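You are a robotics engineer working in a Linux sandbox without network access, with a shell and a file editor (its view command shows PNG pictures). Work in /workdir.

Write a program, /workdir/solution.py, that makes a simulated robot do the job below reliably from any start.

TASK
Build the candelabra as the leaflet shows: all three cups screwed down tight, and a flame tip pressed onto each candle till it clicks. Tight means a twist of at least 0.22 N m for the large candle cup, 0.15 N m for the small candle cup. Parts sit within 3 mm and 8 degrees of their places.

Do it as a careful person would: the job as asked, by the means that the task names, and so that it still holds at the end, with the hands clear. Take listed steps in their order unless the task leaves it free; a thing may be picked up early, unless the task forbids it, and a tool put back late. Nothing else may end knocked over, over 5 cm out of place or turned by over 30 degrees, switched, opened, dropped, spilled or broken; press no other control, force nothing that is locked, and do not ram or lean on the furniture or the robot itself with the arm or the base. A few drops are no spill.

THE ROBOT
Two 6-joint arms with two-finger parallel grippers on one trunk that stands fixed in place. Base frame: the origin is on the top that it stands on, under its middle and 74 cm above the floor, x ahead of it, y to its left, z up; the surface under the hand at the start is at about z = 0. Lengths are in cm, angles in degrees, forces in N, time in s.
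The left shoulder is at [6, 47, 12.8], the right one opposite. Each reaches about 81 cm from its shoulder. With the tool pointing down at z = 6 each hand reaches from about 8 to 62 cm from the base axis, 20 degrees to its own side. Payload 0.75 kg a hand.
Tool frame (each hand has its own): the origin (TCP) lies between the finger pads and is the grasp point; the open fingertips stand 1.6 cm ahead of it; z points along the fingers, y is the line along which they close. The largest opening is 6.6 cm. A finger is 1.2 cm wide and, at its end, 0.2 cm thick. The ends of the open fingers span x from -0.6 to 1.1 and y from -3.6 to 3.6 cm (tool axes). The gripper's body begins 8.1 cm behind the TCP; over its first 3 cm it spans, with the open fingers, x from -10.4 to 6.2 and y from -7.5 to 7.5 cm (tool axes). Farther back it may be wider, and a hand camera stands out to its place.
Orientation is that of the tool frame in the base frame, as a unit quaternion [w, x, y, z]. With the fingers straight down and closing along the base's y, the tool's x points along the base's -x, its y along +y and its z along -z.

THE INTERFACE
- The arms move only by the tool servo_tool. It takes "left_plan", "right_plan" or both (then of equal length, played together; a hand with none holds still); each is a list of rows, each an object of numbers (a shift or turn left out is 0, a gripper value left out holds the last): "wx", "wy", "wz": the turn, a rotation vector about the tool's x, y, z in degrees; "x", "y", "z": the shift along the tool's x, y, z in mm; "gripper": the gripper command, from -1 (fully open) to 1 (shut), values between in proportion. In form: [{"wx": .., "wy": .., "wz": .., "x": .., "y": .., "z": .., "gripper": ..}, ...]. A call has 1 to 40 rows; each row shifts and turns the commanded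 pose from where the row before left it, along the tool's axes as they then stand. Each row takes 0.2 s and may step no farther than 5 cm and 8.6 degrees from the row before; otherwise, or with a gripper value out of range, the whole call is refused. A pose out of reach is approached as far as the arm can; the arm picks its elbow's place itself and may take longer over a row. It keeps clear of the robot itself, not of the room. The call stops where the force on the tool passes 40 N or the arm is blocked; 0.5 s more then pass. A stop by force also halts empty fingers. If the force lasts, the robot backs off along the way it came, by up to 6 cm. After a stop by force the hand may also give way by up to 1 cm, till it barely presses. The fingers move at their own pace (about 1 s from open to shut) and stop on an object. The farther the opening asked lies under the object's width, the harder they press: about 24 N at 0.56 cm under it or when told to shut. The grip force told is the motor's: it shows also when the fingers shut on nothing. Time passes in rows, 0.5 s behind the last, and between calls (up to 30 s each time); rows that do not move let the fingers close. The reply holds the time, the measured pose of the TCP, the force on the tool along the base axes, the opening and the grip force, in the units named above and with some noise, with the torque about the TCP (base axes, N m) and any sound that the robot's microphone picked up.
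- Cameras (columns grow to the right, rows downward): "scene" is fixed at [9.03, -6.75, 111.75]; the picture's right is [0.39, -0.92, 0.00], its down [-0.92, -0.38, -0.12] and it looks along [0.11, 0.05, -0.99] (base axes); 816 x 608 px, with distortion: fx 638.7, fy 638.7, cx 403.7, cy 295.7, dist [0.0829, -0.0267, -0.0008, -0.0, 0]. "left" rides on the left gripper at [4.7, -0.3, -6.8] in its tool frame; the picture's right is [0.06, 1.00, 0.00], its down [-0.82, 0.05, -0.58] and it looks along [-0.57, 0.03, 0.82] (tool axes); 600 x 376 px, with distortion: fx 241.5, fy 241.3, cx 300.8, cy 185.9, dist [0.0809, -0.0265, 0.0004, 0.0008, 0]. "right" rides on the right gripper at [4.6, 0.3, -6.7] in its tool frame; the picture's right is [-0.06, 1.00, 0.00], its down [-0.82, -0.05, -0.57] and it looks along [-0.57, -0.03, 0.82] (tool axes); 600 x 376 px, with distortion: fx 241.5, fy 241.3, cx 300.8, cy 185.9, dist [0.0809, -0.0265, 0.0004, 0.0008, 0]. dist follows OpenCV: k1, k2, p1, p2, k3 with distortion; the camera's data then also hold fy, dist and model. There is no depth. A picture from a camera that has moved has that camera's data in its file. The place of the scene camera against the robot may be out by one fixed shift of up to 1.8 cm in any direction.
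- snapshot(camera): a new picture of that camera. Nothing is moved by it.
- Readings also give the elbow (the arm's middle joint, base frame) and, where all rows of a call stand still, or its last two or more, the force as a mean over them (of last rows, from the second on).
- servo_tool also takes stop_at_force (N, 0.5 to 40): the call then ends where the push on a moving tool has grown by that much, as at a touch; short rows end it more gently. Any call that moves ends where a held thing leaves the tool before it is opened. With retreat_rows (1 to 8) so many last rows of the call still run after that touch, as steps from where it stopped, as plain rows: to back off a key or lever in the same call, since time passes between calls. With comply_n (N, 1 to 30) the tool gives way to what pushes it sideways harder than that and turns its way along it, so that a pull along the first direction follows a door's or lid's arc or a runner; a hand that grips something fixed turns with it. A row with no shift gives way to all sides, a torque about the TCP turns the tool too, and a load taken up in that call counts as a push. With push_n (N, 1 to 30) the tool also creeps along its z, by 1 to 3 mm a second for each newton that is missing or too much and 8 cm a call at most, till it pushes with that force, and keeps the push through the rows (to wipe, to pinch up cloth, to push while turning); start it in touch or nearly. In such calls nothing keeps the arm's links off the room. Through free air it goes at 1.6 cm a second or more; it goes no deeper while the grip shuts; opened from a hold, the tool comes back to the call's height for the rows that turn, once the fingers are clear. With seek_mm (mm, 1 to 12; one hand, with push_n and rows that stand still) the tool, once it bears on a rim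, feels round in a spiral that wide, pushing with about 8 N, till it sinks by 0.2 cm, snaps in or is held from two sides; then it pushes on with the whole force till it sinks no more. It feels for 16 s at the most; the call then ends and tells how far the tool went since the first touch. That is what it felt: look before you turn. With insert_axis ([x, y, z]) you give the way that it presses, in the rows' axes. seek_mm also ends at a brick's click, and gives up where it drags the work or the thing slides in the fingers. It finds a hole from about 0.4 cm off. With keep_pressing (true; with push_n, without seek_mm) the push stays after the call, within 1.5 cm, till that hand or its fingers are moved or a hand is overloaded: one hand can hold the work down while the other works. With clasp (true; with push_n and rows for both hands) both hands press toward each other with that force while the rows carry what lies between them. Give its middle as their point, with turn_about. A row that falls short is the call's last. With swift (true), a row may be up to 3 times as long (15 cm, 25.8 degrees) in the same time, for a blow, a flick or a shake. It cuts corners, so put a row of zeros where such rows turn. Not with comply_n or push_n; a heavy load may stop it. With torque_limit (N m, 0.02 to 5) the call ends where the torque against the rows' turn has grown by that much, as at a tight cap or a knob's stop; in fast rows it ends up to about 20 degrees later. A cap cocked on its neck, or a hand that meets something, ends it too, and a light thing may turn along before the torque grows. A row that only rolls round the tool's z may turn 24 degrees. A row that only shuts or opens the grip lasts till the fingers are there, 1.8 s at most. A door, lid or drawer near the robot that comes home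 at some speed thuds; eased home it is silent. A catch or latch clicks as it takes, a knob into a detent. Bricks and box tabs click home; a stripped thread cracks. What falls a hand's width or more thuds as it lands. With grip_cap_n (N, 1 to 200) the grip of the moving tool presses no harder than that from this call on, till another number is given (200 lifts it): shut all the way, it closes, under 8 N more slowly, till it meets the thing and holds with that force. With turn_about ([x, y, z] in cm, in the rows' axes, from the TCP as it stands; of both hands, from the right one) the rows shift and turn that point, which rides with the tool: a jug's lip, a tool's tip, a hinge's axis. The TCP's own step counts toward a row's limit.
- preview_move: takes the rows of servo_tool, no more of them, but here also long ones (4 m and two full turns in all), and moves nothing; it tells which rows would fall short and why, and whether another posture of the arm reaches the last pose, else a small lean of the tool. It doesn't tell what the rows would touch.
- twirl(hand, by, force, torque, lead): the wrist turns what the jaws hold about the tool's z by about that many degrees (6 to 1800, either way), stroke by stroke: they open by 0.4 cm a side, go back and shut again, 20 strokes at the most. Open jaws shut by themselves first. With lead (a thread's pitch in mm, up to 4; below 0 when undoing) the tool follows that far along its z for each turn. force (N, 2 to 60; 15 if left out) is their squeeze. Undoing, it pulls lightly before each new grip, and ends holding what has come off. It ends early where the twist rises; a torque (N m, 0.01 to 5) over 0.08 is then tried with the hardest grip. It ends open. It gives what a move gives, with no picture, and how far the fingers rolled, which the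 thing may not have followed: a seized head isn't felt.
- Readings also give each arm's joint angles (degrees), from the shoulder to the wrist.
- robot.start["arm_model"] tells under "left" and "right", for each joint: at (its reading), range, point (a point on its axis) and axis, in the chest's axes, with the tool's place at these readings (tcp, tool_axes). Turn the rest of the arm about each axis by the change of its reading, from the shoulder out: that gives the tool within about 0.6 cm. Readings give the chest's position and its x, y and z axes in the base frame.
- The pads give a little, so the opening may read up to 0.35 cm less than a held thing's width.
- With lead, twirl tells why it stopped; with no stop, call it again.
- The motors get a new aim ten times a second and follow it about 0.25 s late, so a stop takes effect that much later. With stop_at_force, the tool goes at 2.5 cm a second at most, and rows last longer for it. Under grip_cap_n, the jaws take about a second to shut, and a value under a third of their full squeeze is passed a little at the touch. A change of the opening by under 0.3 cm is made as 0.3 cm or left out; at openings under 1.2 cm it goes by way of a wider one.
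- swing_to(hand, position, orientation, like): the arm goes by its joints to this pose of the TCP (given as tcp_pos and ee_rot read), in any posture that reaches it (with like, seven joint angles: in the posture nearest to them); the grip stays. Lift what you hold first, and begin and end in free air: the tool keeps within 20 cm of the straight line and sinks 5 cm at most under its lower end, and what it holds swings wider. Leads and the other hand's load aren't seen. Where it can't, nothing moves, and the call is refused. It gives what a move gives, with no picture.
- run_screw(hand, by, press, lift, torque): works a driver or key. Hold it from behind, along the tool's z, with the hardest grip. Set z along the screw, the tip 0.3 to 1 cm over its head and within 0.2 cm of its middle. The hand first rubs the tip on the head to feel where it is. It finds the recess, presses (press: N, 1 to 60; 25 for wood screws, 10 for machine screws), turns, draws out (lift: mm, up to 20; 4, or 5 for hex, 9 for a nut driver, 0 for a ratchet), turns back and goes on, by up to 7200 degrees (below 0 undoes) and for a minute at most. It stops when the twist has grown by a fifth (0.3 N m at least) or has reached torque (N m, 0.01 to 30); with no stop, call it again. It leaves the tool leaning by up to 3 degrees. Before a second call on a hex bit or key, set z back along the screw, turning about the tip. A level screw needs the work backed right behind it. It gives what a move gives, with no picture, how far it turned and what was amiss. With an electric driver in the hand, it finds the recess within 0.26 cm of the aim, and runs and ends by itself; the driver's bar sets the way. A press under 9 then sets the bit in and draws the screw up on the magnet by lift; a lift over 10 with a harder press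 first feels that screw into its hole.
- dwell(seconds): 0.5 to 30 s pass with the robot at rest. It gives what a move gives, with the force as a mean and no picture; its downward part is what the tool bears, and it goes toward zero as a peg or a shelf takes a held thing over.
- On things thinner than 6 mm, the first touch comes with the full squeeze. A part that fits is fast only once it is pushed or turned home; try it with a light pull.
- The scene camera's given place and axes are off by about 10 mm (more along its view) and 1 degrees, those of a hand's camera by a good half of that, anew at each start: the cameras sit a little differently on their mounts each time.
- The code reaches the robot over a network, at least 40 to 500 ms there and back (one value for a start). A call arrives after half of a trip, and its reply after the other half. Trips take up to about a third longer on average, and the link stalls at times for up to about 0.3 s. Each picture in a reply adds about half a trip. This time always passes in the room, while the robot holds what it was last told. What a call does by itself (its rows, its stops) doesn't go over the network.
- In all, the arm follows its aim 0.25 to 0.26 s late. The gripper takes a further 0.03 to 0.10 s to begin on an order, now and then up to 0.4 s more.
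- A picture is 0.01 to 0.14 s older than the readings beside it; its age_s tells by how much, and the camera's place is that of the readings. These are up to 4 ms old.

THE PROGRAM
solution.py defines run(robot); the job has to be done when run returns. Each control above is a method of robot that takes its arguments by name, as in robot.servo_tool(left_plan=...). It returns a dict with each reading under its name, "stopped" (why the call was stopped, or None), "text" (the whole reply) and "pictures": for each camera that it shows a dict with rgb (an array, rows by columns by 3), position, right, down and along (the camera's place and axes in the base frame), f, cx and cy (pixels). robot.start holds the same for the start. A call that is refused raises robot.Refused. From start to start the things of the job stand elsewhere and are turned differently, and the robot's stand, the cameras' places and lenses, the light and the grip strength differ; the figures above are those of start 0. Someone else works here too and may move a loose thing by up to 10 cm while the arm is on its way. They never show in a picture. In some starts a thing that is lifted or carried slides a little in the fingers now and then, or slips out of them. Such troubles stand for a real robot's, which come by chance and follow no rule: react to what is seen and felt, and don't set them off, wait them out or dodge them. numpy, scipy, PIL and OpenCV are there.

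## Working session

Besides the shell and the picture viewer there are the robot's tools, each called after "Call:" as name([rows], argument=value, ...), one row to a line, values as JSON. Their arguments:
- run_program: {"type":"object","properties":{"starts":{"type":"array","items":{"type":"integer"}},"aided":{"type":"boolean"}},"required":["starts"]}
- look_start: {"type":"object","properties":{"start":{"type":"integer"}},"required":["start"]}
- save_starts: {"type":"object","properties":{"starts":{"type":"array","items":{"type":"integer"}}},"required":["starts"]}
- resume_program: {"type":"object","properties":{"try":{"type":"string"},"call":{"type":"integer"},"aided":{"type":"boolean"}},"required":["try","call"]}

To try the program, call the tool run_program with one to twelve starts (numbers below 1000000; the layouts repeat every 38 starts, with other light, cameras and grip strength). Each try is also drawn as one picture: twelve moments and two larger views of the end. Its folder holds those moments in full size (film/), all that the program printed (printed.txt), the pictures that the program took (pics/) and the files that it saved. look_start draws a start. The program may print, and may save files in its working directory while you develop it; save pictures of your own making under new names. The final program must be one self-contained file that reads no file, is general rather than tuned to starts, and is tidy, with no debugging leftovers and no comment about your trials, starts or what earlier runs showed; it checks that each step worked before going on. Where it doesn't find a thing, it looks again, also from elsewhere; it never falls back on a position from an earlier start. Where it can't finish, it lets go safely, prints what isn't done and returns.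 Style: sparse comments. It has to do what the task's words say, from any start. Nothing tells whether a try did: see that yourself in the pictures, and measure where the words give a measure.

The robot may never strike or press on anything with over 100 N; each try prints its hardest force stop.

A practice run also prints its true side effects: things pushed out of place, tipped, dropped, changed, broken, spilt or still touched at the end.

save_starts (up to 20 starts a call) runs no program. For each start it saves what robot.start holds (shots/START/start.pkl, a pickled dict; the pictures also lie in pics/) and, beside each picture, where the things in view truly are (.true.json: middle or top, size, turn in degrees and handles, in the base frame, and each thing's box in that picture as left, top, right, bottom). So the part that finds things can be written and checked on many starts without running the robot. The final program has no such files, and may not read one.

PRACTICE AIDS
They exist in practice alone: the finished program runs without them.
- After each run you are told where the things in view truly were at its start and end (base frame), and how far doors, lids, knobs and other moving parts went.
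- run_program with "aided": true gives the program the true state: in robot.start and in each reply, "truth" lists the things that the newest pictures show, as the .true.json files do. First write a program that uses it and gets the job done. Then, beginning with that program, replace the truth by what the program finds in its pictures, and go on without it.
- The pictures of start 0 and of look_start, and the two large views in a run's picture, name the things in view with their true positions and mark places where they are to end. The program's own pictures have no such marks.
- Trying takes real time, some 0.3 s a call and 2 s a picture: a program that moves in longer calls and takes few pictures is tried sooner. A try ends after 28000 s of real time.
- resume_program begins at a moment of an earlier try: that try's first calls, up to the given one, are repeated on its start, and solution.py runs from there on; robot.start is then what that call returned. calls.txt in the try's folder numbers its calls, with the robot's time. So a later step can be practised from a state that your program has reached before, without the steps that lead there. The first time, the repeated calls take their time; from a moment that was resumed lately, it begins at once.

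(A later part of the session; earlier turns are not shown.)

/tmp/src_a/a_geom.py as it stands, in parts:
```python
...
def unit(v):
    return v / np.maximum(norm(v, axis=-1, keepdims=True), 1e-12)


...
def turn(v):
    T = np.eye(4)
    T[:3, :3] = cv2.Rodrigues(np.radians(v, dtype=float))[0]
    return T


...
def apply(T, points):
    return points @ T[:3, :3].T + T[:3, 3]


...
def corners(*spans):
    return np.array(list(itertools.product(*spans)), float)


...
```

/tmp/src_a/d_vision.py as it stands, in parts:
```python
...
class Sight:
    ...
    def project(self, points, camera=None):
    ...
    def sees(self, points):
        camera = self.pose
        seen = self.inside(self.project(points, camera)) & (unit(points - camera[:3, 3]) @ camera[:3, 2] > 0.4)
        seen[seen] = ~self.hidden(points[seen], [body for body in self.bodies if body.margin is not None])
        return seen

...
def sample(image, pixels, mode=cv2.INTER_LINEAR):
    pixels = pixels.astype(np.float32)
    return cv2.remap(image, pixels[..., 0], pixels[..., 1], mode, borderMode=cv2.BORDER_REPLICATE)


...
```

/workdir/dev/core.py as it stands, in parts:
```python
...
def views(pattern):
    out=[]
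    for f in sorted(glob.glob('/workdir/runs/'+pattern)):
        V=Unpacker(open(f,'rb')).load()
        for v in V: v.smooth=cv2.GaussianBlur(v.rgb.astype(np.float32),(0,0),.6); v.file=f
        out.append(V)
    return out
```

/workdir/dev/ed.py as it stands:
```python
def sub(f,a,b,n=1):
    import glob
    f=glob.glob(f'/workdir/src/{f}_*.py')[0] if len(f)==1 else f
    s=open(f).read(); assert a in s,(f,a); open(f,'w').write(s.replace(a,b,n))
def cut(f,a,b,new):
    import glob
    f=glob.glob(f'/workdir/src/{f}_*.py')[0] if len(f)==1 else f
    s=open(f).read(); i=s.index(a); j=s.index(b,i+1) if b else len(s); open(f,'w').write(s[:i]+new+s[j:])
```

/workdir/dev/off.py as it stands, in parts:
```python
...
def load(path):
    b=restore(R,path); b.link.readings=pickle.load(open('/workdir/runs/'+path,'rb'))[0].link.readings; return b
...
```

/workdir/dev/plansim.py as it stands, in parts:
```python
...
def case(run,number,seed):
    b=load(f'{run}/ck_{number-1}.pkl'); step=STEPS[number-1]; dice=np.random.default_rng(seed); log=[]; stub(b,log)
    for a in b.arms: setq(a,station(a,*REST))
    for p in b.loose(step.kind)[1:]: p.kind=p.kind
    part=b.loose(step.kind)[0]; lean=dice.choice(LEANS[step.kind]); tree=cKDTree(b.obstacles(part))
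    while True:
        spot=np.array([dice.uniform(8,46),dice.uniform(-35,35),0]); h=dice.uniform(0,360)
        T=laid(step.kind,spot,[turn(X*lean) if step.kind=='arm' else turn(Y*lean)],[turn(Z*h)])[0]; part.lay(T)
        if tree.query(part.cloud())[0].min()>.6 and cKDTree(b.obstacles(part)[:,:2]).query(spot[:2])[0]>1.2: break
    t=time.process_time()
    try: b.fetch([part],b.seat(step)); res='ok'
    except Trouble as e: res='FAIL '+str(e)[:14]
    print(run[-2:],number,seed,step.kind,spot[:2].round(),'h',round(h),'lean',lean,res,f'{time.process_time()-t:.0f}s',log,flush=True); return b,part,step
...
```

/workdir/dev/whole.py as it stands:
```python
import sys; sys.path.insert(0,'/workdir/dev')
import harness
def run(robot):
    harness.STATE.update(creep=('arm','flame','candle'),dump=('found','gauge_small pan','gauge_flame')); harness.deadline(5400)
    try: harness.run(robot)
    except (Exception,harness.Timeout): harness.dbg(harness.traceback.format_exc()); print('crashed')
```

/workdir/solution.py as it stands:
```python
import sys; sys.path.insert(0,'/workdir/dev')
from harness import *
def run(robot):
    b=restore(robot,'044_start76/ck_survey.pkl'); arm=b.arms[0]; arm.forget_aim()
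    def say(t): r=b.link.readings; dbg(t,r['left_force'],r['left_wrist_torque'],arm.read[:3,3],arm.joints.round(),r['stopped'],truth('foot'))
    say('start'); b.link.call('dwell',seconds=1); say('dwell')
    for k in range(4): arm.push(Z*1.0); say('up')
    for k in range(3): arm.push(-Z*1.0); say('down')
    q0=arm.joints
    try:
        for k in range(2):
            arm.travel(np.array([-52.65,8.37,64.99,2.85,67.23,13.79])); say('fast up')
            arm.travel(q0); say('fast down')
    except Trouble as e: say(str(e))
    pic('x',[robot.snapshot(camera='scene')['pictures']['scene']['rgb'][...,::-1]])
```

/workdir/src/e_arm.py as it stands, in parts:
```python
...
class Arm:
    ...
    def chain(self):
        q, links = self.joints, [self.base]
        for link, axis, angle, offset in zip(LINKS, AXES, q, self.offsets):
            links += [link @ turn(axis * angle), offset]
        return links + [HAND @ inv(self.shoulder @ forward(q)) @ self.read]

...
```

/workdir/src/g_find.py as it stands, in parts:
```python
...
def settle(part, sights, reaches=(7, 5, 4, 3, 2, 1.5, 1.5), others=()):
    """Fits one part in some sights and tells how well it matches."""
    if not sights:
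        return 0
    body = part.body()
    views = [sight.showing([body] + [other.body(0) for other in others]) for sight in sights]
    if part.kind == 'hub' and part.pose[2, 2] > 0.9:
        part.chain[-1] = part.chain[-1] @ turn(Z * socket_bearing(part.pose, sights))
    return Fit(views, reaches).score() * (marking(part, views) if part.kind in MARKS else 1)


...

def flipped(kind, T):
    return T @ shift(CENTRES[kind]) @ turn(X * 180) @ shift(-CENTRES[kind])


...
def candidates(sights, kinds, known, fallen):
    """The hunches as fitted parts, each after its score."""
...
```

View /workdir/v/a.png

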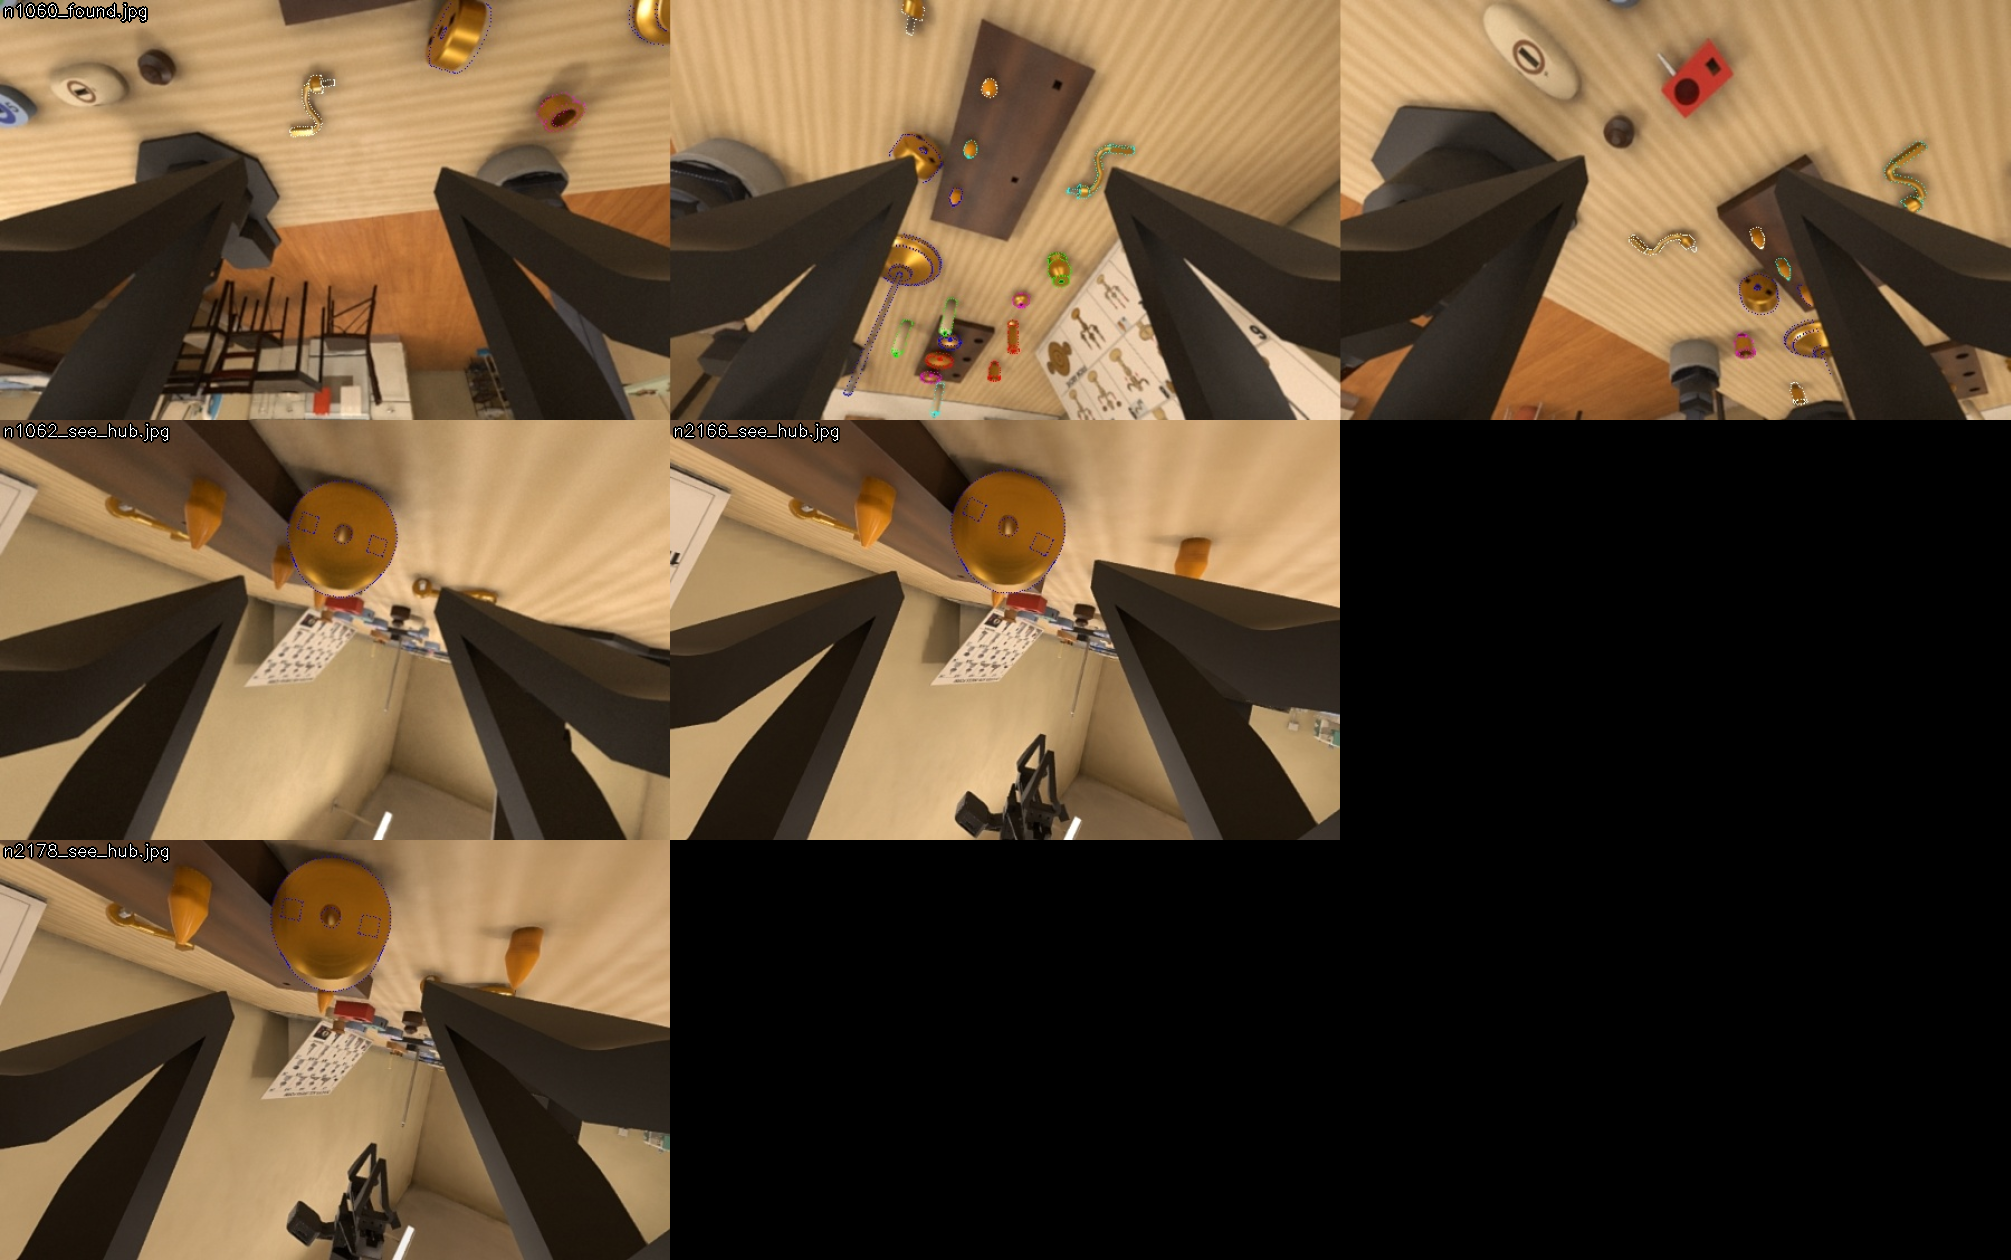

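```bash
cd /workdir; python3 - <<'E'
import sys; sys.path.insert(0,'dev')
from ed import *
cut('g',"    if part.kind == 'hub' and part.pose[2, 2] > 0.9:","def flipped(",'''    if part.kind == 'hub':
        part.chain[-1] = part.chain[-1] @ turn(Z * socket_bearing(part.pose, sights))
    score = Fit(views, reaches).score()
    if part.kind not in MARKS:
        return score
    shown = marked(part.kind, part.pose, views)
    if shown is None and not marked(part.kind, flipped(part.kind, part.pose), views):
        return score
    return score * (1.1 if shown else 0.3)


def facing(kind, pose, sights):
    mark = apply(pose, MARKS[kind][0][0])
    return [sight for sight in sights if unit(sight.pose[:3, 3] - mark) @ pose[:3, 2] > 0.35 * (kind == 'hub')]


def marked(kind, pose, sights):
    """Whether a part's dark marks show where this pose has them; None if no sight can tell."""
    if kind == 'hub':
        pose = pose @ turn(Z * socket_bearing(pose, sights))
    marks, plain = (apply(pose, points) for points in MARKS[kind])
    contrasts = []
    for sight in facing(kind, pose, sights):
        if sight.sees(marks).all():
            light, dark = (np.log(sample(sight.smooth, sight.project(P)[None])[..., 1] + 4) for P in (plain, marks))
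            contrasts.append(np.median(light) - dark.mean())
    return max(contrasts) > (0.4 if kind == 'hub' else 0.2) if contrasts else None


def socket_bearing(pose, sights):
    angles = np.array(sorted(range(-88, 90, 4), key=abs))
    holes = np.array([apply(pose @ turn(Z * a), corners((-SOCKET, SOCKET), (-0.2, 0.2), [2.75])) for a in angles])
    light = [np.log(sample(s.smooth, s.project(holes)) + 4).sum((1, 2)) for s in facing('hub', pose, sights)]
    return angles[np.sum(light, 0).argmin()]


''')
sub('dev/plansim.py','dice.uniform(8,46)','dice.uniform(6,50)')
E
cat > /tmp/t8.py <<'E'
import sys; sys.path.insert(0,'/workdir/dev')
from off import *
b=load('044_start79/ck_d0.pkl')
for V in views('044_start79/v1060_found*')+views('044_start79/v1283_found*'):
    for sc,p in sorted(candidates(V,['hub'],b.parts,True),key=first)[::-1][:5]: print(round(sc,2),p.centre,p.pose[:3,2])
    print()
E
python3 /tmp/t8.py; grep -n "socket_bearing" src/*.py; (timeout 560 python3 dev/plansim.py 0 90 '[1,2,3,3,4,5,6,6,7,8,9,10,11,12,11,12,13,14,15,16,17,18]' > /tmp/p1.txt & timeout 560 python3 dev/plansim.py 200 290 '[1,2,3,3,4,5,6,6,7,8,9,10,11,12,11,12,13,14,15,16,17,18]' > /tmp/p2.txt; wait); cat /tmp/p[12].txt | wc -l;  cat /tmp/p[12].txt | grep FAIL | cut -c1-200
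```

```text
0.81 [22.17 11.28  2.22] [ 0.44  0.9  -0.04]
0.75 [22.25 11.36  2.35] [ 0.43  0.9  -0.06]
0.25 [21.76 10.33  1.38] [ 0. -0.  1.]
0.24 [22.9  12.05  3.38] [-0.  0. -1.]
0.19 [22.25 11.35  2.33] [-0.43 -0.9   0.06]

0.53 [22.25 11.51  2.15] [ 0.43  0.9  -0.05]
0.53 [22.25 11.51  2.17] [ 0.43  0.9  -0.05]
0.06 [21.9  11.13  1.38] [-0. -0. -1.]
-0.0 [22.34 11.41  3.5 ] [ 0. -0. -1.]
-0.05 [21.82 10.95  1.37] [ 0. -0.  1.]

src/g_find.py:229:        part.chain[-1] = part.chain[-1] @ turn(Z * socket_bearing(part.pose, sights))
src/g_find.py:247:        pose = pose @ turn(Z * socket_bearing(pose, sights))
src/g_find.py:257:def socket_bearing(pose, sights):
src/j_skills.py:146:            footing.T = footing.T @ turn(Z * socket_bearing(self.work[3].pose, sights))
135
72 8 15 arm [ 42. -11.] h 16 lean -90 FAIL neither hand c 113s []
42 8 67 arm [12.  1.] h 107 lean -90 FAIL neither hand c 105s []
42 9 212 small pan [ 31. -14.] h 174 lean 180 FAIL neither hand c 18s ['small pan:r c2 t15>[42.  0.] 0']
65 14 222 candle [30.  2.] h 200 lean 90 FAIL neither hand c 9s []
42 8 228 arm [26.  0.] h 102 lean -90 FAIL neither hand c 113s []
70 4 243 upper column [27. 26.] h 297 lean 90 FAIL there is no fr 15s []
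58 7 270 arm [43. -1.] h 97 lean -90 FAIL neither hand c 33s ['candle:r c1 t25>[ 38. -10.] 0']
```

```bash
cd /workdir; cp dev/whole.py solution.py; rm -rf src_0700 src_0810; cp -r src src_046; free -m | head -2; df -h /workdir | tail -1
```

```text
               total        used        free      shared  buff/cache   available
Mem:            3984         386        3286          13         559        3597
/dev/vda        252G  6.9G   75G   9% /
```

Call:
run_program(starts=[92,93,95,97,98,100,101,102,104,105,106], aided=true)

```text
start 92: the program ran to its end; ended at 2050 s after 1445 calls; force stops 0; side effects: none; picture: runs/046_start92/film.png
truly, at the start (base frame, cm): candelabra foot middle [13.9, -7.7, 9.9], turned -88.0 degrees; vase column middle [37.0, -3.6, 2.4], turned -6.0 degrees; column bead middle [28.2, -44.6, 1.0], turned -162.0 degrees; arm hub middle [19.1, 4.9, 1.4], turned 169.0 degrees; upper column middle [27.2, -24.4, 2.8], turned -113.0 degrees; large drip pan middle [35.6, -35.3, 2.6], turned -92.0 degrees; candle arm middle [44.5, -4.3, 0.7], turned -98.0 degrees; small drip pan middle [35.3, -43.8, 2.6], turned -92.0 degrees; candle arm middle [46.9, 16.1, 0.7], turned 130.0 degrees; small drip pan middle [35.8, -26.8, 2.6], turned -92.0 degrees; battery candle middle [44.0, -19.6, 3.4], turned -90.0 degrees; battery candle middle [9.7, -31.5, 3.4], turned 163.0 degrees; battery candle middle [39.6, -12.8, 3.4], turned -69.0 degrees; large candle cup middle [18.4, 13.2, 1.7], turned 97.0 degrees; small candle cup middle [15.3, -27.5, 1.7], turned -2.0 degrees; small candle cup middle [26.8, -35.3, 1.7], turned 77.0 degrees
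truly, at the end (base frame, cm): candelabra foot middle [22.8, -8.7, 9.9], turned -99.0 degrees; vase column middle [22.8, -8.7, 5.4], turned 49.0 degrees; column bead middle [22.8, -8.7, 8.8], turned 71.0 degrees; arm hub middle [22.8, -8.7, 11.2], turned 171.0 degrees; upper column middle [22.8, -8.6, 15.4], turned -13.0 degrees; large drip pan middle [22.8, -8.8, 18.7], turned 40.0 degrees; candle arm middle [17.8, -7.8, 13.5], turned 171.0 degrees; small drip pan middle [30.8, -10.0, 15.8], turned 4.0 degrees; candle arm middle [27.8, -9.5, 13.5], turned -9.0 degrees; small drip pan middle [14.8, -7.3, 15.8], turned -118.0 degrees; battery candle middle [14.7, -7.3, 20.7], turned -72.0 degrees; battery candle middle [30.8, -10.0, 20.7], turned 16.0 degrees; battery candle middle [22.8, -8.7, 23.6], turned -106.0 degrees; large candle cup middle [22.8, -8.7, 20.3], turned -33.0 degrees; small candle cup middle [14.8, -7.3, 17.4], turned 141.0 degrees; small candle cup middle [30.8, -10.0, 17.4], turned 175.0 degrees
The candelabra is built.

start 93: the program ran to its end; ended at 3112 s after 1747 calls; force stops 0; side effects: none; picture: runs/046_start93/film.png
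truly, at the start (base frame, cm): candelabra foot middle [14.1, -0.2, 9.9], turned -85.0 degrees; vase column middle [26.5, 23.5, 2.4], turned 114.0 degrees; column bead middle [43.1, -47.4, 1.0], turned -156.0 degrees; arm hub middle [15.7, 13.8, 1.4], turned -122.0 degrees; upper column middle [19.4, -36.9, 2.8], turned -56.0 degrees; large drip pan middle [31.7, -28.6, 2.6], turned -87.0 degrees; candle arm middle [16.0, 25.6, 0.7], turned 53.0 degrees; small drip pan middle [32.1, -37.1, 2.6], turned -87.0 degrees; candle arm middle [34.3, 3.7, 0.7], turned 106.0 degrees; small drip pan middle [31.3, -20.1, 2.6], turned -87.0 degrees; battery candle middle [45.4, -1.4, 3.4], turned 9.0 degrees; battery candle middle [39.9, -12.2, 3.4], turned 117.0 degrees; battery candle middle [12.3, -35.5, 3.4], turned 108.0 degrees; large candle cup middle [18.4, 42.5, 1.7], turned 32.0 degrees; small candle cup middle [46.5, -23.0, 1.7], turned 12.0 degrees; small candle cup middle [14.2, -26.4, 1.7], turned -43.0 degrees
truly, at the end (base frame, cm): candelabra foot middle [22.8, -9.8, 9.9], turned -164.0 degrees; vase column middle [22.7, -9.9, 5.4], turned 10.0 degrees; arm hub middle [22.7, -9.9, 11.2], turned 8.0 degrees; upper column middle [22.8, -9.9, 15.4], turned 97.0 degrees; large drip pan middle [22.8, -9.9, 18.7], turned 88.0 degrees; candle arm middle [27.8, -9.1, 13.5], turned 8.0 degrees; small drip pan middle [14.7, -11.1, 15.8], turned -155.0 degrees; candle arm middle [17.7, -10.6, 13.5], turned -172.0 degrees; small drip pan middle [30.7, -8.6, 15.8], turned -20.0 degrees; battery candle middle [30.9, -8.7, 20.7], turned 54.0 degrees; battery candle middle [14.6, -11.0, 20.7], turned 72.0 degrees; battery candle middle [22.7, -9.9, 23.6], turned -41.0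 degrees; large candle cup middle [22.8, -9.8, 20.3], turned 88.0 degrees; small candle cup middle [30.8, -8.7, 17.4], turned -88.0 degrees; small candle cup middle [14.7, -11.0, 17.4], turned -18.0 degrees; flame tip middle [35.2, 32.9, 3.7], turned -83.0 degrees
Trouble: the right hand lost its load.
Trouble: the large pan is not where it was.
Trouble: the large pan is not where it was.
Trouble: the large pan is not where it was.
Trouble: the flame does not click.
Trouble: the fingers missed the flame.
Trouble: the fingers missed the flame.
Trouble: the fingers missed the flame.
Trouble: the fingers missed the flame.
Trouble: the fingers missed the flame.
Trouble: the fingers missed the flame.
Trouble: the fingers missed the flame.
Trouble: the fingers missed the flame.
Trouble: the fingers missed the flame.
Giving up: it went wrong too often. Not fitted: flame, flame, flame.

start 95: the program ran to its end; ended at 2773 s after 1602 calls; force stops 0; side effects: none; picture: runs/046_start95/film.png
truly, at the start (base frame, cm): candelabra foot middle [29.3, 0.9, 9.9], turned 46.0 degrees; vase column middle [43.5, -7.1, 2.4], turned 8.0 degrees; column bead middle [14.2, -19.6, 1.0], turned 24.0 degrees; arm hub middle [26.4, 29.4, 1.4], turned 37.0 degrees; upper column middle [20.4, -34.8, 2.8], turned -26.0 degrees; large drip pan middle [33.8, -23.6, 2.6], turned -89.0 degrees; candle arm middle [16.4, 29.4, 0.7], turned 143.0 degrees; small drip pan middle [34.0, -32.1, 2.6], turned -89.0 degrees; candle arm middle [45.0, 40.8, 0.7], turned -149.0 degrees; small drip pan middle [33.7, -15.1, 2.6], turned -89.0 degrees; battery candle middle [25.9, -12.5, 3.4], turned 116.0 degrees; battery candle middle [7.5, -27.2, 3.4], turned -89.0 degrees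; battery candle middle [51.8, -36.1, 3.4], turned -179.0 degrees; large candle cup middle [26.9, 17.3, 1.7], turned 15.0 degrees; small candle cup middle [51.6, -30.1, 1.7], turned -135.0 degrees; small candle cup middle [22.0, -19.0, 1.7], turned 167.0 degrees
truly, at the end (base frame, cm): candelabra foot middle [21.4, 9.7, 9.9], turned 46.0 degrees; vase column middle [21.4, 9.7, 5.4], turned -53.0 degrees; arm hub middle [21.4, 9.7, 11.2], turned 4.0 degrees; upper column middle [21.4, 9.7, 15.4], turned -102.0 degrees; large drip pan middle [21.4, 9.7, 18.7], turned 119.0 degrees; candle arm middle [16.3, 9.3, 13.5], turned -176.0 degrees; small drip pan middle [29.4, 10.1, 15.8], turned -132.0 degrees; candle arm middle [26.4, 10.0, 13.5], turned 4.0 degrees; small drip pan middle [13.4, 9.1, 15.8], turned -131.0 degrees; battery candle middle [29.5, 10.2, 20.7], turned 74.0 degrees; battery candle middle [13.2, 9.1, 20.7], turned 152.0 degrees; battery candle middle [21.4, 9.7, 23.6], turned 134.0 degrees; large candle cup middle [21.4, 9.7, 20.3], turned -164.0 degrees; small candle cup middle [13.3, 9.1, 17.4], turned -54.0 degrees; small candle cup middle [29.4, 10.2, 17.4], turned -33.0 degrees; flame tip middle [29.6, 10.3, 25.0], turned -162.0 degrees
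Trouble: the small pan is not where it was.
Trouble: the small pan is not where it was.
The candelabra is built.

start 97: the program ran to its end; ended at 2977 s after 1947 calls; force stops 1, the hardest at 40 N; side effects: none; picture: runs/046_start97/film.png
truly, at the start (base frame, cm): candelabra foot middle [32.1, -1.6, 9.9], turned 46.0 degrees; vase column middle [11.1, 2.1, 2.4], turned -163.0 degrees; arm hub middle [15.2, -6.9, 1.4], turned 32.0 degrees; upper column middle [43.7, -4.4, 2.8], turned -32.0 degrees; large drip pan middle [33.3, -25.6, 2.6], turned -87.0 degrees; candle arm middle [25.3, 34.9, 0.7], turned 134.0 degrees; small drip pan middle [33.7, -34.1, 2.6], turned -87.0 degrees; candle arm middle [55.0, 35.1, 0.7], turned -105.0 degrees; small drip pan middle [32.9, -17.1, 2.6], turned -87.0 degrees; battery candle middle [14.8, -21.5, 3.4], turned 142.0 degrees; battery candle middle [20.8, -26.6, 3.4], turned -64.0 degrees; battery candle middle [45.3, -25.1, 3.4], turned -122.0 degrees; large candle cup middle [27.9, 15.9, 1.7], turned 168.0 degrees; small candle cup middle [32.8, -49.8, 1.7], turned 35.0 degrees; small candle cup middle [54.8, -35.0, 1.7], turned 14.0 degrees; flame tip middle [34.1, 31.5, 3.7], turned -90.0 degrees
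truly, at the end (base frame, cm): candelabra foot middle [21.9, 8.3, 9.9], turned 42.0 degrees; vase column middle [22.0, 8.2, 5.4], turned 178.0 degrees; column bead middle [21.9, 8.3, 8.8], turned 44.0 degrees; arm hub middle [21.9, 8.2, 11.2], turned -10.0 degrees; upper column middle [21.9, 8.2, 15.4], turned -53.0 degrees; large drip pan middle [22.0, 8.2, 18.7], turned 69.0 degrees; candle arm middle [16.9, 9.1, 13.5], turned 170.0 degrees; small drip pan middle [13.9, 9.7, 15.8], turned -145.0 degrees; candle arm middle [26.9, 7.3, 13.5], turned -10.0 degrees; small drip pan middle [29.8, 6.7, 15.8], turned -167.0 degrees; battery candle middle [13.8, 9.7, 20.7], turned -5.0 degrees; battery candle middle [29.9, 6.8, 20.7], turned 94.0 degrees; battery candle middle [22.0, 8.3, 23.6], turned 21.0 degrees; large candle cup middle [21.9, 8.3, 20.3], turned -173.0 degrees; small candle cup middle [29.9, 6.8, 17.4], turned -48.0 degrees; small candle cup middle [13.9, 9.7, 17.4], turned -171.0 degrees
Trouble: the arm met something on its way.
Trouble: the right hand lost its load.
Trouble: the candle does not go on.
Trouble: the candle slipped in the fingers.
Trouble: the flame does not click.
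Trouble: the fingers missed the flame.
Trouble: the fingers missed the flame.
Trouble: the fingers missed the flame.
Trouble: the fingers missed the flame.
Trouble: the fingers missed the flame.
Trouble: the fingers missed the flame.
Trouble: the fingers missed the flame.
Trouble: the fingers missed the flame.
Trouble: the fingers missed the flame.
Giving up: it went wrong too often. Not fitted: flame, flame.

start 98: the program ran to its end; ended at 2594 s after 1833 calls; force stops 0; side effects: none; picture: runs/046_start98/film.png
truly, at the start (base frame, cm): candelabra foot middle [24.7, -4.5, 9.9], turned -2.0 degrees; vase column middle [37.3, -2.5, 2.4], turned -88.0 degrees; column bead middle [25.1, -14.4, 1.0], turned -64.0 degrees; arm hub middle [18.9, 16.5, 1.4], turned 15.0 degrees; upper column middle [30.8, -16.7, 2.8], turned -37.0 degrees; large drip pan middle [41.2, -22.3, 2.6], turned -91.0 degrees; candle arm middle [29.5, 7.2, 0.7], turned -7.0 degrees; small drip pan middle [41.1, -30.8, 2.6], turned -91.0 degrees; candle arm middle [44.2, 2.8, 1.5], turned -31.0 degrees; small drip pan middle [41.4, -13.8, 2.6], turned -91.0 degrees; battery candle middle [6.4, -24.0, 3.4], turned -57.0 degrees; battery candle middle [31.9, -22.9, 3.4], turned 117.0 degrees; battery candle middle [14.1, -22.2, 3.4], turned -31.0 degrees; large candle cup middle [7.6, 17.4, 1.7], turned -105.0 degrees; small candle cup middle [20.0, -37.1, 1.7], turned 165.0 degrees; small candle cup middle [37.6, -41.3, 1.7], turned 120.0 degrees
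truly, at the end (base frame, cm): candelabra foot middle [23.1, -9.0, 9.9], turned -5.0 degrees; vase column middle [23.1, -9.1, 5.4], turned 116.0 degrees; column bead middle [23.1, -9.0, 8.8], turned 165.0 degrees; arm hub middle [23.1, -9.1, 11.2], turned -2.0 degrees; upper column middle [23.1, -9.1, 15.4], turned -172.0 degrees; large drip pan middle [23.1, -9.1, 18.7], turned 167.0 degrees; candle arm middle [28.2, -9.3, 13.5], turned -2.0 degrees; small drip pan middle [31.1, -9.4, 15.8], turned -111.0 degrees; candle arm middle [18.0, -8.9, 13.5], turned 178.0 degrees; small drip pan middle [15.0, -8.7, 15.8], turned -171.0 degrees; battery candle middle [31.2, -9.4, 20.7], turned 108.0 degrees; battery candle middle [14.9, -8.7, 20.7], turned 117.0 degrees; battery candle middle [23.1, -9.0, 23.6], turned -60.0 degrees; large candle cup middle [23.1, -9.0, 20.3], turned 77.0 degrees; small candle cup middle [15.0, -8.7, 17.4], turned 153.0 degrees; small candle cup middle [31.2, -9.4, 17.4], turned -11.0 degrees
Trouble: the left hand lost its load.
Trouble: the arm does not come within reach.
The candelabra is built.

start 100: the program ran to its end; ended at 1931 s after 1208 calls; force stops 0; side effects: none; picture: runs/046_start100/film.png
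truly, at the start (base frame, cm): candelabra foot middle [15.3, -2.2, 9.9], turned -1.0 degrees; vase column middle [16.4, 14.4, 2.4], turned -171.0 degrees; column bead middle [47.9, -11.8, 1.0], turned -3.0 degrees; arm hub middle [34.5, -0.5, 1.4], turned 70.0 degrees; large drip pan middle [34.7, -29.1, 2.6], turned -82.0 degrees; candle arm middle [38.5, 9.5, 0.7], turned -147.0 degrees; small drip pan middle [35.8, -37.5, 2.6], turned -82.0 degrees; candle arm middle [45.4, 34.8, 0.7], turned -37.0 degrees; small drip pan middle [33.5, -20.7, 2.6], turned -82.0 degrees; battery candle middle [48.6, 7.5, 3.4], turned -147.0 degrees; battery candle middle [12.7, -29.4, 3.4], turned 168.0 degrees; battery candle middle [41.6, -8.2, 3.4], turned -8.0 degrees; large candle cup middle [13.1, 28.1, 1.7], turned 127.0 degrees; small candle cup middle [45.3, -3.3, 1.7], turned 173.0 degrees; small candle cup middle [23.7, -34.5, 1.7], turned 132.0 degrees; flame tip middle [28.2, 37.3, 3.7], turned -95.0 degrees
truly, at the end (base frame, cm): candelabra foot middle [23.0, -10.5, 9.9], turned -31.0 degrees; vase column middle [23.0, -10.5, 5.4], turned -131.0 degrees; column bead middle [23.0, -10.4, 8.8], turned -105.0 degrees; arm hub middle [23.0, -10.4, 11.2], turned 9.0 degrees; upper column middle [23.0, -10.4, 15.4], turned 14.0 degrees; large drip pan middle [23.0, -10.4, 18.7], turned 132.0 degrees; candle arm middle [28.1, -9.6, 13.5], turned 9.0 degrees; small drip pan middle [31.1, -9.2, 15.8], turned -99.0 degrees; candle arm middle [18.0, -11.2, 13.5], turned -171.0 degrees; small drip pan middle [15.2, -11.6, 16.1], turned -28.0 degrees; battery candle middle [48.6, 7.5, 3.4], turned -147.0 degrees; battery candle middle [12.7, -29.4, 3.4], turned 168.0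 degrees; battery candle middle [41.6, -8.2, 3.4], turned -8.0 degrees; large candle cup middle [23.0, -10.5, 20.3], turned 69.0 degrees; small candle cup middle [16.9, -11.5, 17.3], turned -108.0 degrees; small candle cup middle [31.0, -9.2, 17.4], turned -72.0 degrees
Trouble: the fingers missed the small cup.
Trouble: the fingers missed the small cup.
Trouble: the candelabra is not where it was.
Trouble: the candelabra is not where it was.
Trouble: the candelabra is not where it was.
Trouble: the candelabra is not where it was.
Trouble: the candelabra is not where it was.
Trouble: the candelabra is not where it was.
Trouble: the candelabra is not where it was.
Trouble: the candelabra is not where it was.
Giving up: it went wrong too often. Not fitted: small cup, candle, candle, candle, flame, flame, flame.

start 101: the program ran to its end; ended at 2138 s after 1540 calls; force stops 0; side effects: none; picture: runs/046_start101/film.png
truly, at the start (base frame, cm): candelabra foot middle [14.7, -3.7, 9.9], turned 160.0 degrees; vase column middle [31.9, 0.6, 2.4], turned 13.0 degrees; column bead middle [45.1, -31.2, 1.0], turned -114.0 degrees; arm hub middle [11.2, 16.5, 1.4], turned 57.0 degrees; upper column middle [34.2, 7.8, 2.8], turned -34.0 degrees; large drip pan middle [31.9, -18.3, 2.6], turned -93.0 degrees; candle arm middle [27.6, 37.3, 0.7], turned 127.0 degrees; small drip pan middle [31.4, -26.8, 2.6], turned -93.0 degrees; candle arm middle [49.2, 31.2, 0.7], turned -96.0 degrees; small drip pan middle [32.4, -9.9, 2.6], turned -93.0 degrees; battery candle middle [49.0, 17.9, 3.4], turned -49.0 degrees; battery candle middle [41.8, 8.0, 3.4], turned 154.0 degrees; battery candle middle [31.5, -36.4, 3.4], turned -115.0 degrees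; large candle cup middle [18.6, 26.7, 1.7], turned 118.0 degrees; small candle cup middle [48.4, -22.1, 1.7], turned 119.0 degrees; small candle cup middle [27.7, -44.7, 1.7], turned -121.0 degrees
truly, at the end (base frame, cm): candelabra foot middle [20.7, 9.2, 9.9], turned 173.0 degrees; vase column middle [20.6, 9.2, 5.4], turned -153.0 degrees; arm hub middle [20.6, 9.3, 11.2], turned 4.0 degrees; large drip pan middle [20.6, 9.1, 18.7], turned -63.0 degrees; candle arm middle [25.7, 9.6, 13.5], turned 4.0 degrees; small drip pan middle [12.5, 8.6, 15.8], turned 31.0 degrees; candle arm middle [15.5, 8.9, 13.5], turned -176.0 degrees; small drip pan middle [28.6, 9.9, 15.8], turned -134.0 degrees; battery candle middle [28.8, 9.8, 20.7], turned -135.0 degrees; battery candle middle [12.5, 8.7, 20.7], turned -171.0 degrees; battery candle middle [20.6, 9.2, 23.6], turned 166.0 degrees; large candle cup middle [20.7, 9.2, 20.3], turned 136.0 degrees; small candle cup middle [28.7, 9.8, 17.4], turned 139.0 degrees; small candle cup middle [12.5, 8.7, 17.4], turned 174.0 degrees; flame tip middle [28.8, 9.9, 25.0], turned -159.0 degrees; flame tip middle [12.4, 8.7, 25.0], turned -130.0 degrees
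The candelabra is built.

start 102: the program ran to its end; ended at 2866 s after 1577 calls; force stops 1, the hardest at 40 N; side effects: none; picture: runs/046_start102/film.png
truly, at the start (base frame, cm): candelabra foot middle [33.8, -8.8, 9.9], turned -152.0 degrees; vase column middle [21.5, 5.8, 2.4], turned -131.0 degrees; column bead middle [19.9, -6.8, 1.0], turned -71.0 degrees; arm hub middle [13.0, -6.0, 1.4], turned 98.0 degrees; upper column middle [17.9, -56.3, 2.8], turned -138.0 degrees; large drip pan middle [39.8, -31.3, 2.6], turned -94.0 degrees; candle arm middle [52.4, 16.2, 0.7], turned 158.0 degrees; small drip pan middle [39.3, -39.8, 2.6], turned -94.0 degrees; candle arm middle [48.5, -3.5, 0.7], turned -47.0 degrees; small drip pan middle [40.4, -22.8, 2.6], turned -94.0 degrees; battery candle middle [27.9, -53.9, 3.4], turned 140.0 degrees; battery candle middle [33.7, -54.0, 3.4], turned -115.0 degrees; battery candle middle [13.7, -19.3, 3.4], turned -105.0 degrees; large candle cup middle [21.8, 14.0, 1.7], turned -124.0 degrees; small candle cup middle [27.3, -41.1, 1.7], turned -48.0 degrees; small candle cup middle [29.4, -32.8, 1.7], turned -139.0 degrees
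truly, at the end (base frame, cm): candelabra foot middle [23.8, -12.6, 9.9], turned -156.0 degrees; vase column middle [23.8, -12.6, 5.4], turned 162.0 degrees; column bead middle [23.8, -12.6, 8.8], turned -161.0 degrees; arm hub middle [23.8, -12.6, 11.2], turned -174.0 degrees; upper column middle [23.7, -12.7, 15.4], turned -169.0 degrees; large drip pan middle [23.8, -12.6, 18.7], turned -90.0 degrees; candle arm middle [28.8, -12.0, 13.5], turned 6.0 degrees; small drip pan middle [31.8, -11.6, 15.8], turned 64.0 degrees; candle arm middle [18.7, -13.1, 13.5], turned -174.0 degrees; small drip pan middle [15.7, -13.4, 15.8], turned 122.0 degrees; battery candle middle [15.7, -13.5, 20.7], turned 26.0 degrees; battery candle middle [31.9, -11.6, 20.7], turned -156.0 degrees; battery candle middle [23.8, -12.6, 23.6], turned -62.0 degrees; large candle cup middle [23.8, -12.6, 20.3], turned 116.0 degrees; small candle cup middle [15.7, -13.5, 17.4], turned 137.0 degrees; small candle cup middle [31.8, -11.7, 17.4], turned 152.0 degrees
Trouble: the arm met something on its way.
Trouble: the large pan is not where it was.
Trouble: the large pan is not where it was.
Trouble: the large pan is not where it was.
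The candelabra is built.

start 104: the program ran to its end; ended at 2357 s after 1572 calls; force stops 0; side effects: none; picture: runs/046_start104/film.png
truly, at the start (base frame, cm): candelabra foot middle [40.8, -10.3, 9.9], turned -82.0 degrees; vase column middle [20.1, -6.3, 2.4], turned -165.0 degrees; column bead middle [38.0, -57.6, 1.0], turned -165.0 degrees; arm hub middle [25.4, 14.0, 1.4], turned -94.0 degrees; upper column middle [45.6, -23.2, 2.8], turned -84.0 degrees; large drip pan middle [32.2, -37.5, 2.6], turned -91.0 degrees; candle arm middle [24.0, 23.5, 0.7], turned -126.0 degrees; small drip pan middle [32.1, -46.0, 2.6], turned -91.0 degrees; candle arm middle [23.8, 5.2, 0.7], turned -107.0 degrees; small drip pan middle [32.4, -29.0, 2.6], turned -91.0 degrees; battery candle middle [38.3, -19.7, 3.4], turned 177.0 degrees; battery candle middle [25.0, -24.8, 3.4], turned -169.0 degrees; battery candle middle [23.5, -29.2, 3.4], turned -149.0 degrees; large candle cup middle [8.5, 5.6, 1.7], turned -152.0 degrees; small candle cup middle [28.4, -9.9, 1.7], turned -158.0 degrees; small candle cup middle [44.9, -34.3, 1.7], turned -21.0 degrees
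truly, at the end (base frame, cm): candelabra foot middle [22.9, -10.4, 9.9], turned -70.0 degrees; vase column middle [22.9, -10.4, 5.4], turned 96.0 degrees; column bead middle [23.0, -10.5, 8.8], turned 155.0 degrees; arm hub middle [23.0, -10.5, 11.2], turned 177.0 degrees; upper column middle [22.9, -10.4, 15.4], turned -85.0 degrees; large drip pan middle [23.0, -10.4, 18.7], turned 75.0 degrees; candle arm middle [28.1, -10.8, 13.5], turned -3.0 degrees; small drip pan middle [15.0, -10.1, 15.8], turned 28.0 degrees; candle arm middle [17.9, -10.2, 13.5], turned 177.0 degrees; small drip pan middle [31.0, -10.9, 15.8], turned -65.0 degrees; battery candle middle [22.9, -10.4, 23.6], turned -169.0 degrees; battery candle middle [31.2, -10.9, 20.7], turned 141.0 degrees; battery candle middle [14.8, -10.0, 20.7], turned -153.0 degrees; large candle cup middle [22.9, -10.4, 20.3], turned 16.0 degrees; small candle cup middle [31.1, -10.9, 17.4], turned 46.0 degrees; small candle cup middle [14.9, -10.0, 17.4], turned 160.0 degrees
Trouble: the large cup is not where it was.
Trouble: the large cup slipped in the fingers.
Trouble: the large cup slipped in the fingers.
Trouble: the large cup slipped in the fingers.
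Trouble: the large cup slipped in the fingers.
The candelabra is built.

start 105: the program ran to its end; ended at 3301 s after 2114 calls; force stops 0; side effects: none; picture: runs/046_start105/film.png
truly, at the start (base frame, cm): candelabra foot middle [31.1, -4.6, 9.9], turned -83.0 degrees; vase column middle [16.6, -2.7, 2.4], turned 111.0 degrees; column bead middle [2.2, -25.1, 1.0], turned -162.0 degrees; arm hub middle [27.1, 35.1, 1.4], turned -115.0 degrees; upper column middle [41.1, -3.7, 2.8], turned -74.0 degrees; large drip pan middle [32.9, -30.3, 2.6], turned -88.0 degrees; candle arm middle [45.6, 35.9, 1.5], turned 31.0 degrees; small drip pan middle [33.1, -38.8, 2.6], turned -88.0 degrees; candle arm middle [21.1, 17.6, 0.7], turned -52.0 degrees; small drip pan middle [32.6, -21.8, 2.6], turned -88.0 degrees; battery candle middle [45.4, -23.7, 3.4], turned 80.0 degrees; battery candle middle [45.9, -3.8, 3.4], turned -56.0 degrees; battery candle middle [10.5, -21.4, 3.4], turned -163.0 degrees; large candle cup middle [9.0, 22.2, 1.7], turned -83.0 degrees; small candle cup middle [9.1, -28.6, 1.7], turned 141.0 degrees; small candle cup middle [19.0, -19.5, 1.7], turned 52.0 degrees
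truly, at the end (base frame, cm): candelabra foot middle [24.1, -10.4, 9.9], turned -83.0 degrees; vase column middle [24.1, -10.4, 5.4], turned 141.0 degrees; column bead middle [24.1, -10.3, 8.8], turned 2.0 degrees; arm hub middle [24.1, -10.3, 11.2], turned -11.0 degrees; upper column middle [24.1, -10.4, 15.4], turned 9.0 degrees; large drip pan middle [24.1, -10.4, 18.7], turned -74.0 degrees; candle arm middle [29.1, -11.2, 13.5], turned -11.0 degrees; small drip pan middle [16.2, -8.9, 15.8], turned -151.0 degrees; candle arm middle [19.1, -9.4, 13.5], turned 169.0 degrees; small drip pan middle [32.0, -11.7, 15.8], turned -86.0 degrees; battery candle middle [16.1, -8.8, 20.7], turned -8.0 degrees; battery candle middle [24.1, -10.4, 23.6], turned -65.0 degrees; battery candle middle [32.1, -11.8, 20.7], turned -34.0 degrees; large candle cup middle [24.1, -10.4, 20.3], turned 11.0 degrees; small candle cup middle [16.2, -8.8, 17.4], turned 44.0 degrees; small candle cup middle [32.1, -11.8, 17.4], turned 144.0 degrees
Trouble: the foot is not where it was.
Trouble: the large pan is not where it was.
Trouble: the left hand lost its load.
Trouble: the arm does not come within reach.
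Trouble: the arm does not come within reach.
Trouble: the arm is not where it was.
The candelabra is built.

start 106: the program ran to its end; ended at 2270 s after 1614 calls; force stops 0; side effects: none; picture: runs/046_start106/film.png
truly, at the start (base frame, cm): candelabra foot middle [20.8, -18.7, 9.9], turned -37.0 degrees; vase column middle [49.0, 14.5, 2.4], turned 148.0 degrees; column bead middle [49.1, -32.5, 1.0], turned -151.0 degrees; arm hub middle [20.2, 2.1, 1.4], turned -32.0 degrees; upper column middle [27.7, -38.3, 2.8], turned -72.0 degrees; large drip pan middle [35.1, -34.3, 2.6], turned -90.0 degrees; candle arm middle [16.2, 28.2, 0.7], turned -24.0 degrees; small drip pan middle [35.0, -42.8, 2.6], turned -90.0 degrees; candle arm middle [43.8, -9.4, 0.7], turned -6.0 degrees; small drip pan middle [35.1, -25.8, 2.6], turned -90.0 degrees; battery candle middle [36.7, -58.7, 3.4], turned -59.0 degrees; battery candle middle [46.6, -41.9, 3.4], turned 40.0 degrees; battery candle middle [19.7, -49.0, 3.4], turned 34.0 degrees; large candle cup middle [48.2, 3.6, 1.7], turned 95.0 degrees; small candle cup middle [45.5, -18.0, 1.7], turned -18.0 degrees; small candle cup middle [9.3, -25.1, 1.7], turned -84.0 degrees
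truly, at the end (base frame, cm): candelabra foot middle [23.0, -11.2, 9.9], turned -24.0 degrees; vase column middle [22.9, -11.2, 5.4], turned 137.0 degrees; arm hub middle [23.0, -11.2, 11.2], turned 3.0 degrees; upper column middle [23.0, -11.2, 15.4], turned 66.0 degrees; large drip pan middle [22.9, -11.3, 18.7], turned -28.0 degrees; candle arm middle [28.1, -10.9, 13.5], turned 3.0 degrees; small drip pan middle [31.0, -10.8, 15.8], turned 67.0 degrees; candle arm middle [17.9, -11.5, 13.5], turned -177.0 degrees; small drip pan middle [14.8, -11.6, 15.8], turned 146.0 degrees; battery candle middle [31.1, -10.8, 20.7], turned -15.0 degrees; battery candle middle [14.9, -11.7, 20.7], turned -90.0 degrees; battery candle middle [23.0, -11.2, 23.6], turned -60.0 degrees; large candle cup middle [23.0, -11.2, 20.3], turned -92.0 degrees; small candle cup middle [14.9, -11.6, 17.4], turned -114.0 degrees; small candle cup middle [31.1, -10.8, 17.4], turned -154.0 degrees; flame tip middle [31.2, -10.7, 25.0], turned 177.0 degrees
Trouble: the large cup slipped in the fingers.
Trouble: the large cup slipped in the fingers.
Trouble: the large cup slipped in the fingers.
Trouble: the large cup slipped in the fingers.
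Trouble: the large cup slipped in the fingers.
Trouble: the large cup slipped in the fingers.
Trouble: the small pan is not where it was.
Trouble: the small pan is not where it was.
The candelabra is built.
```

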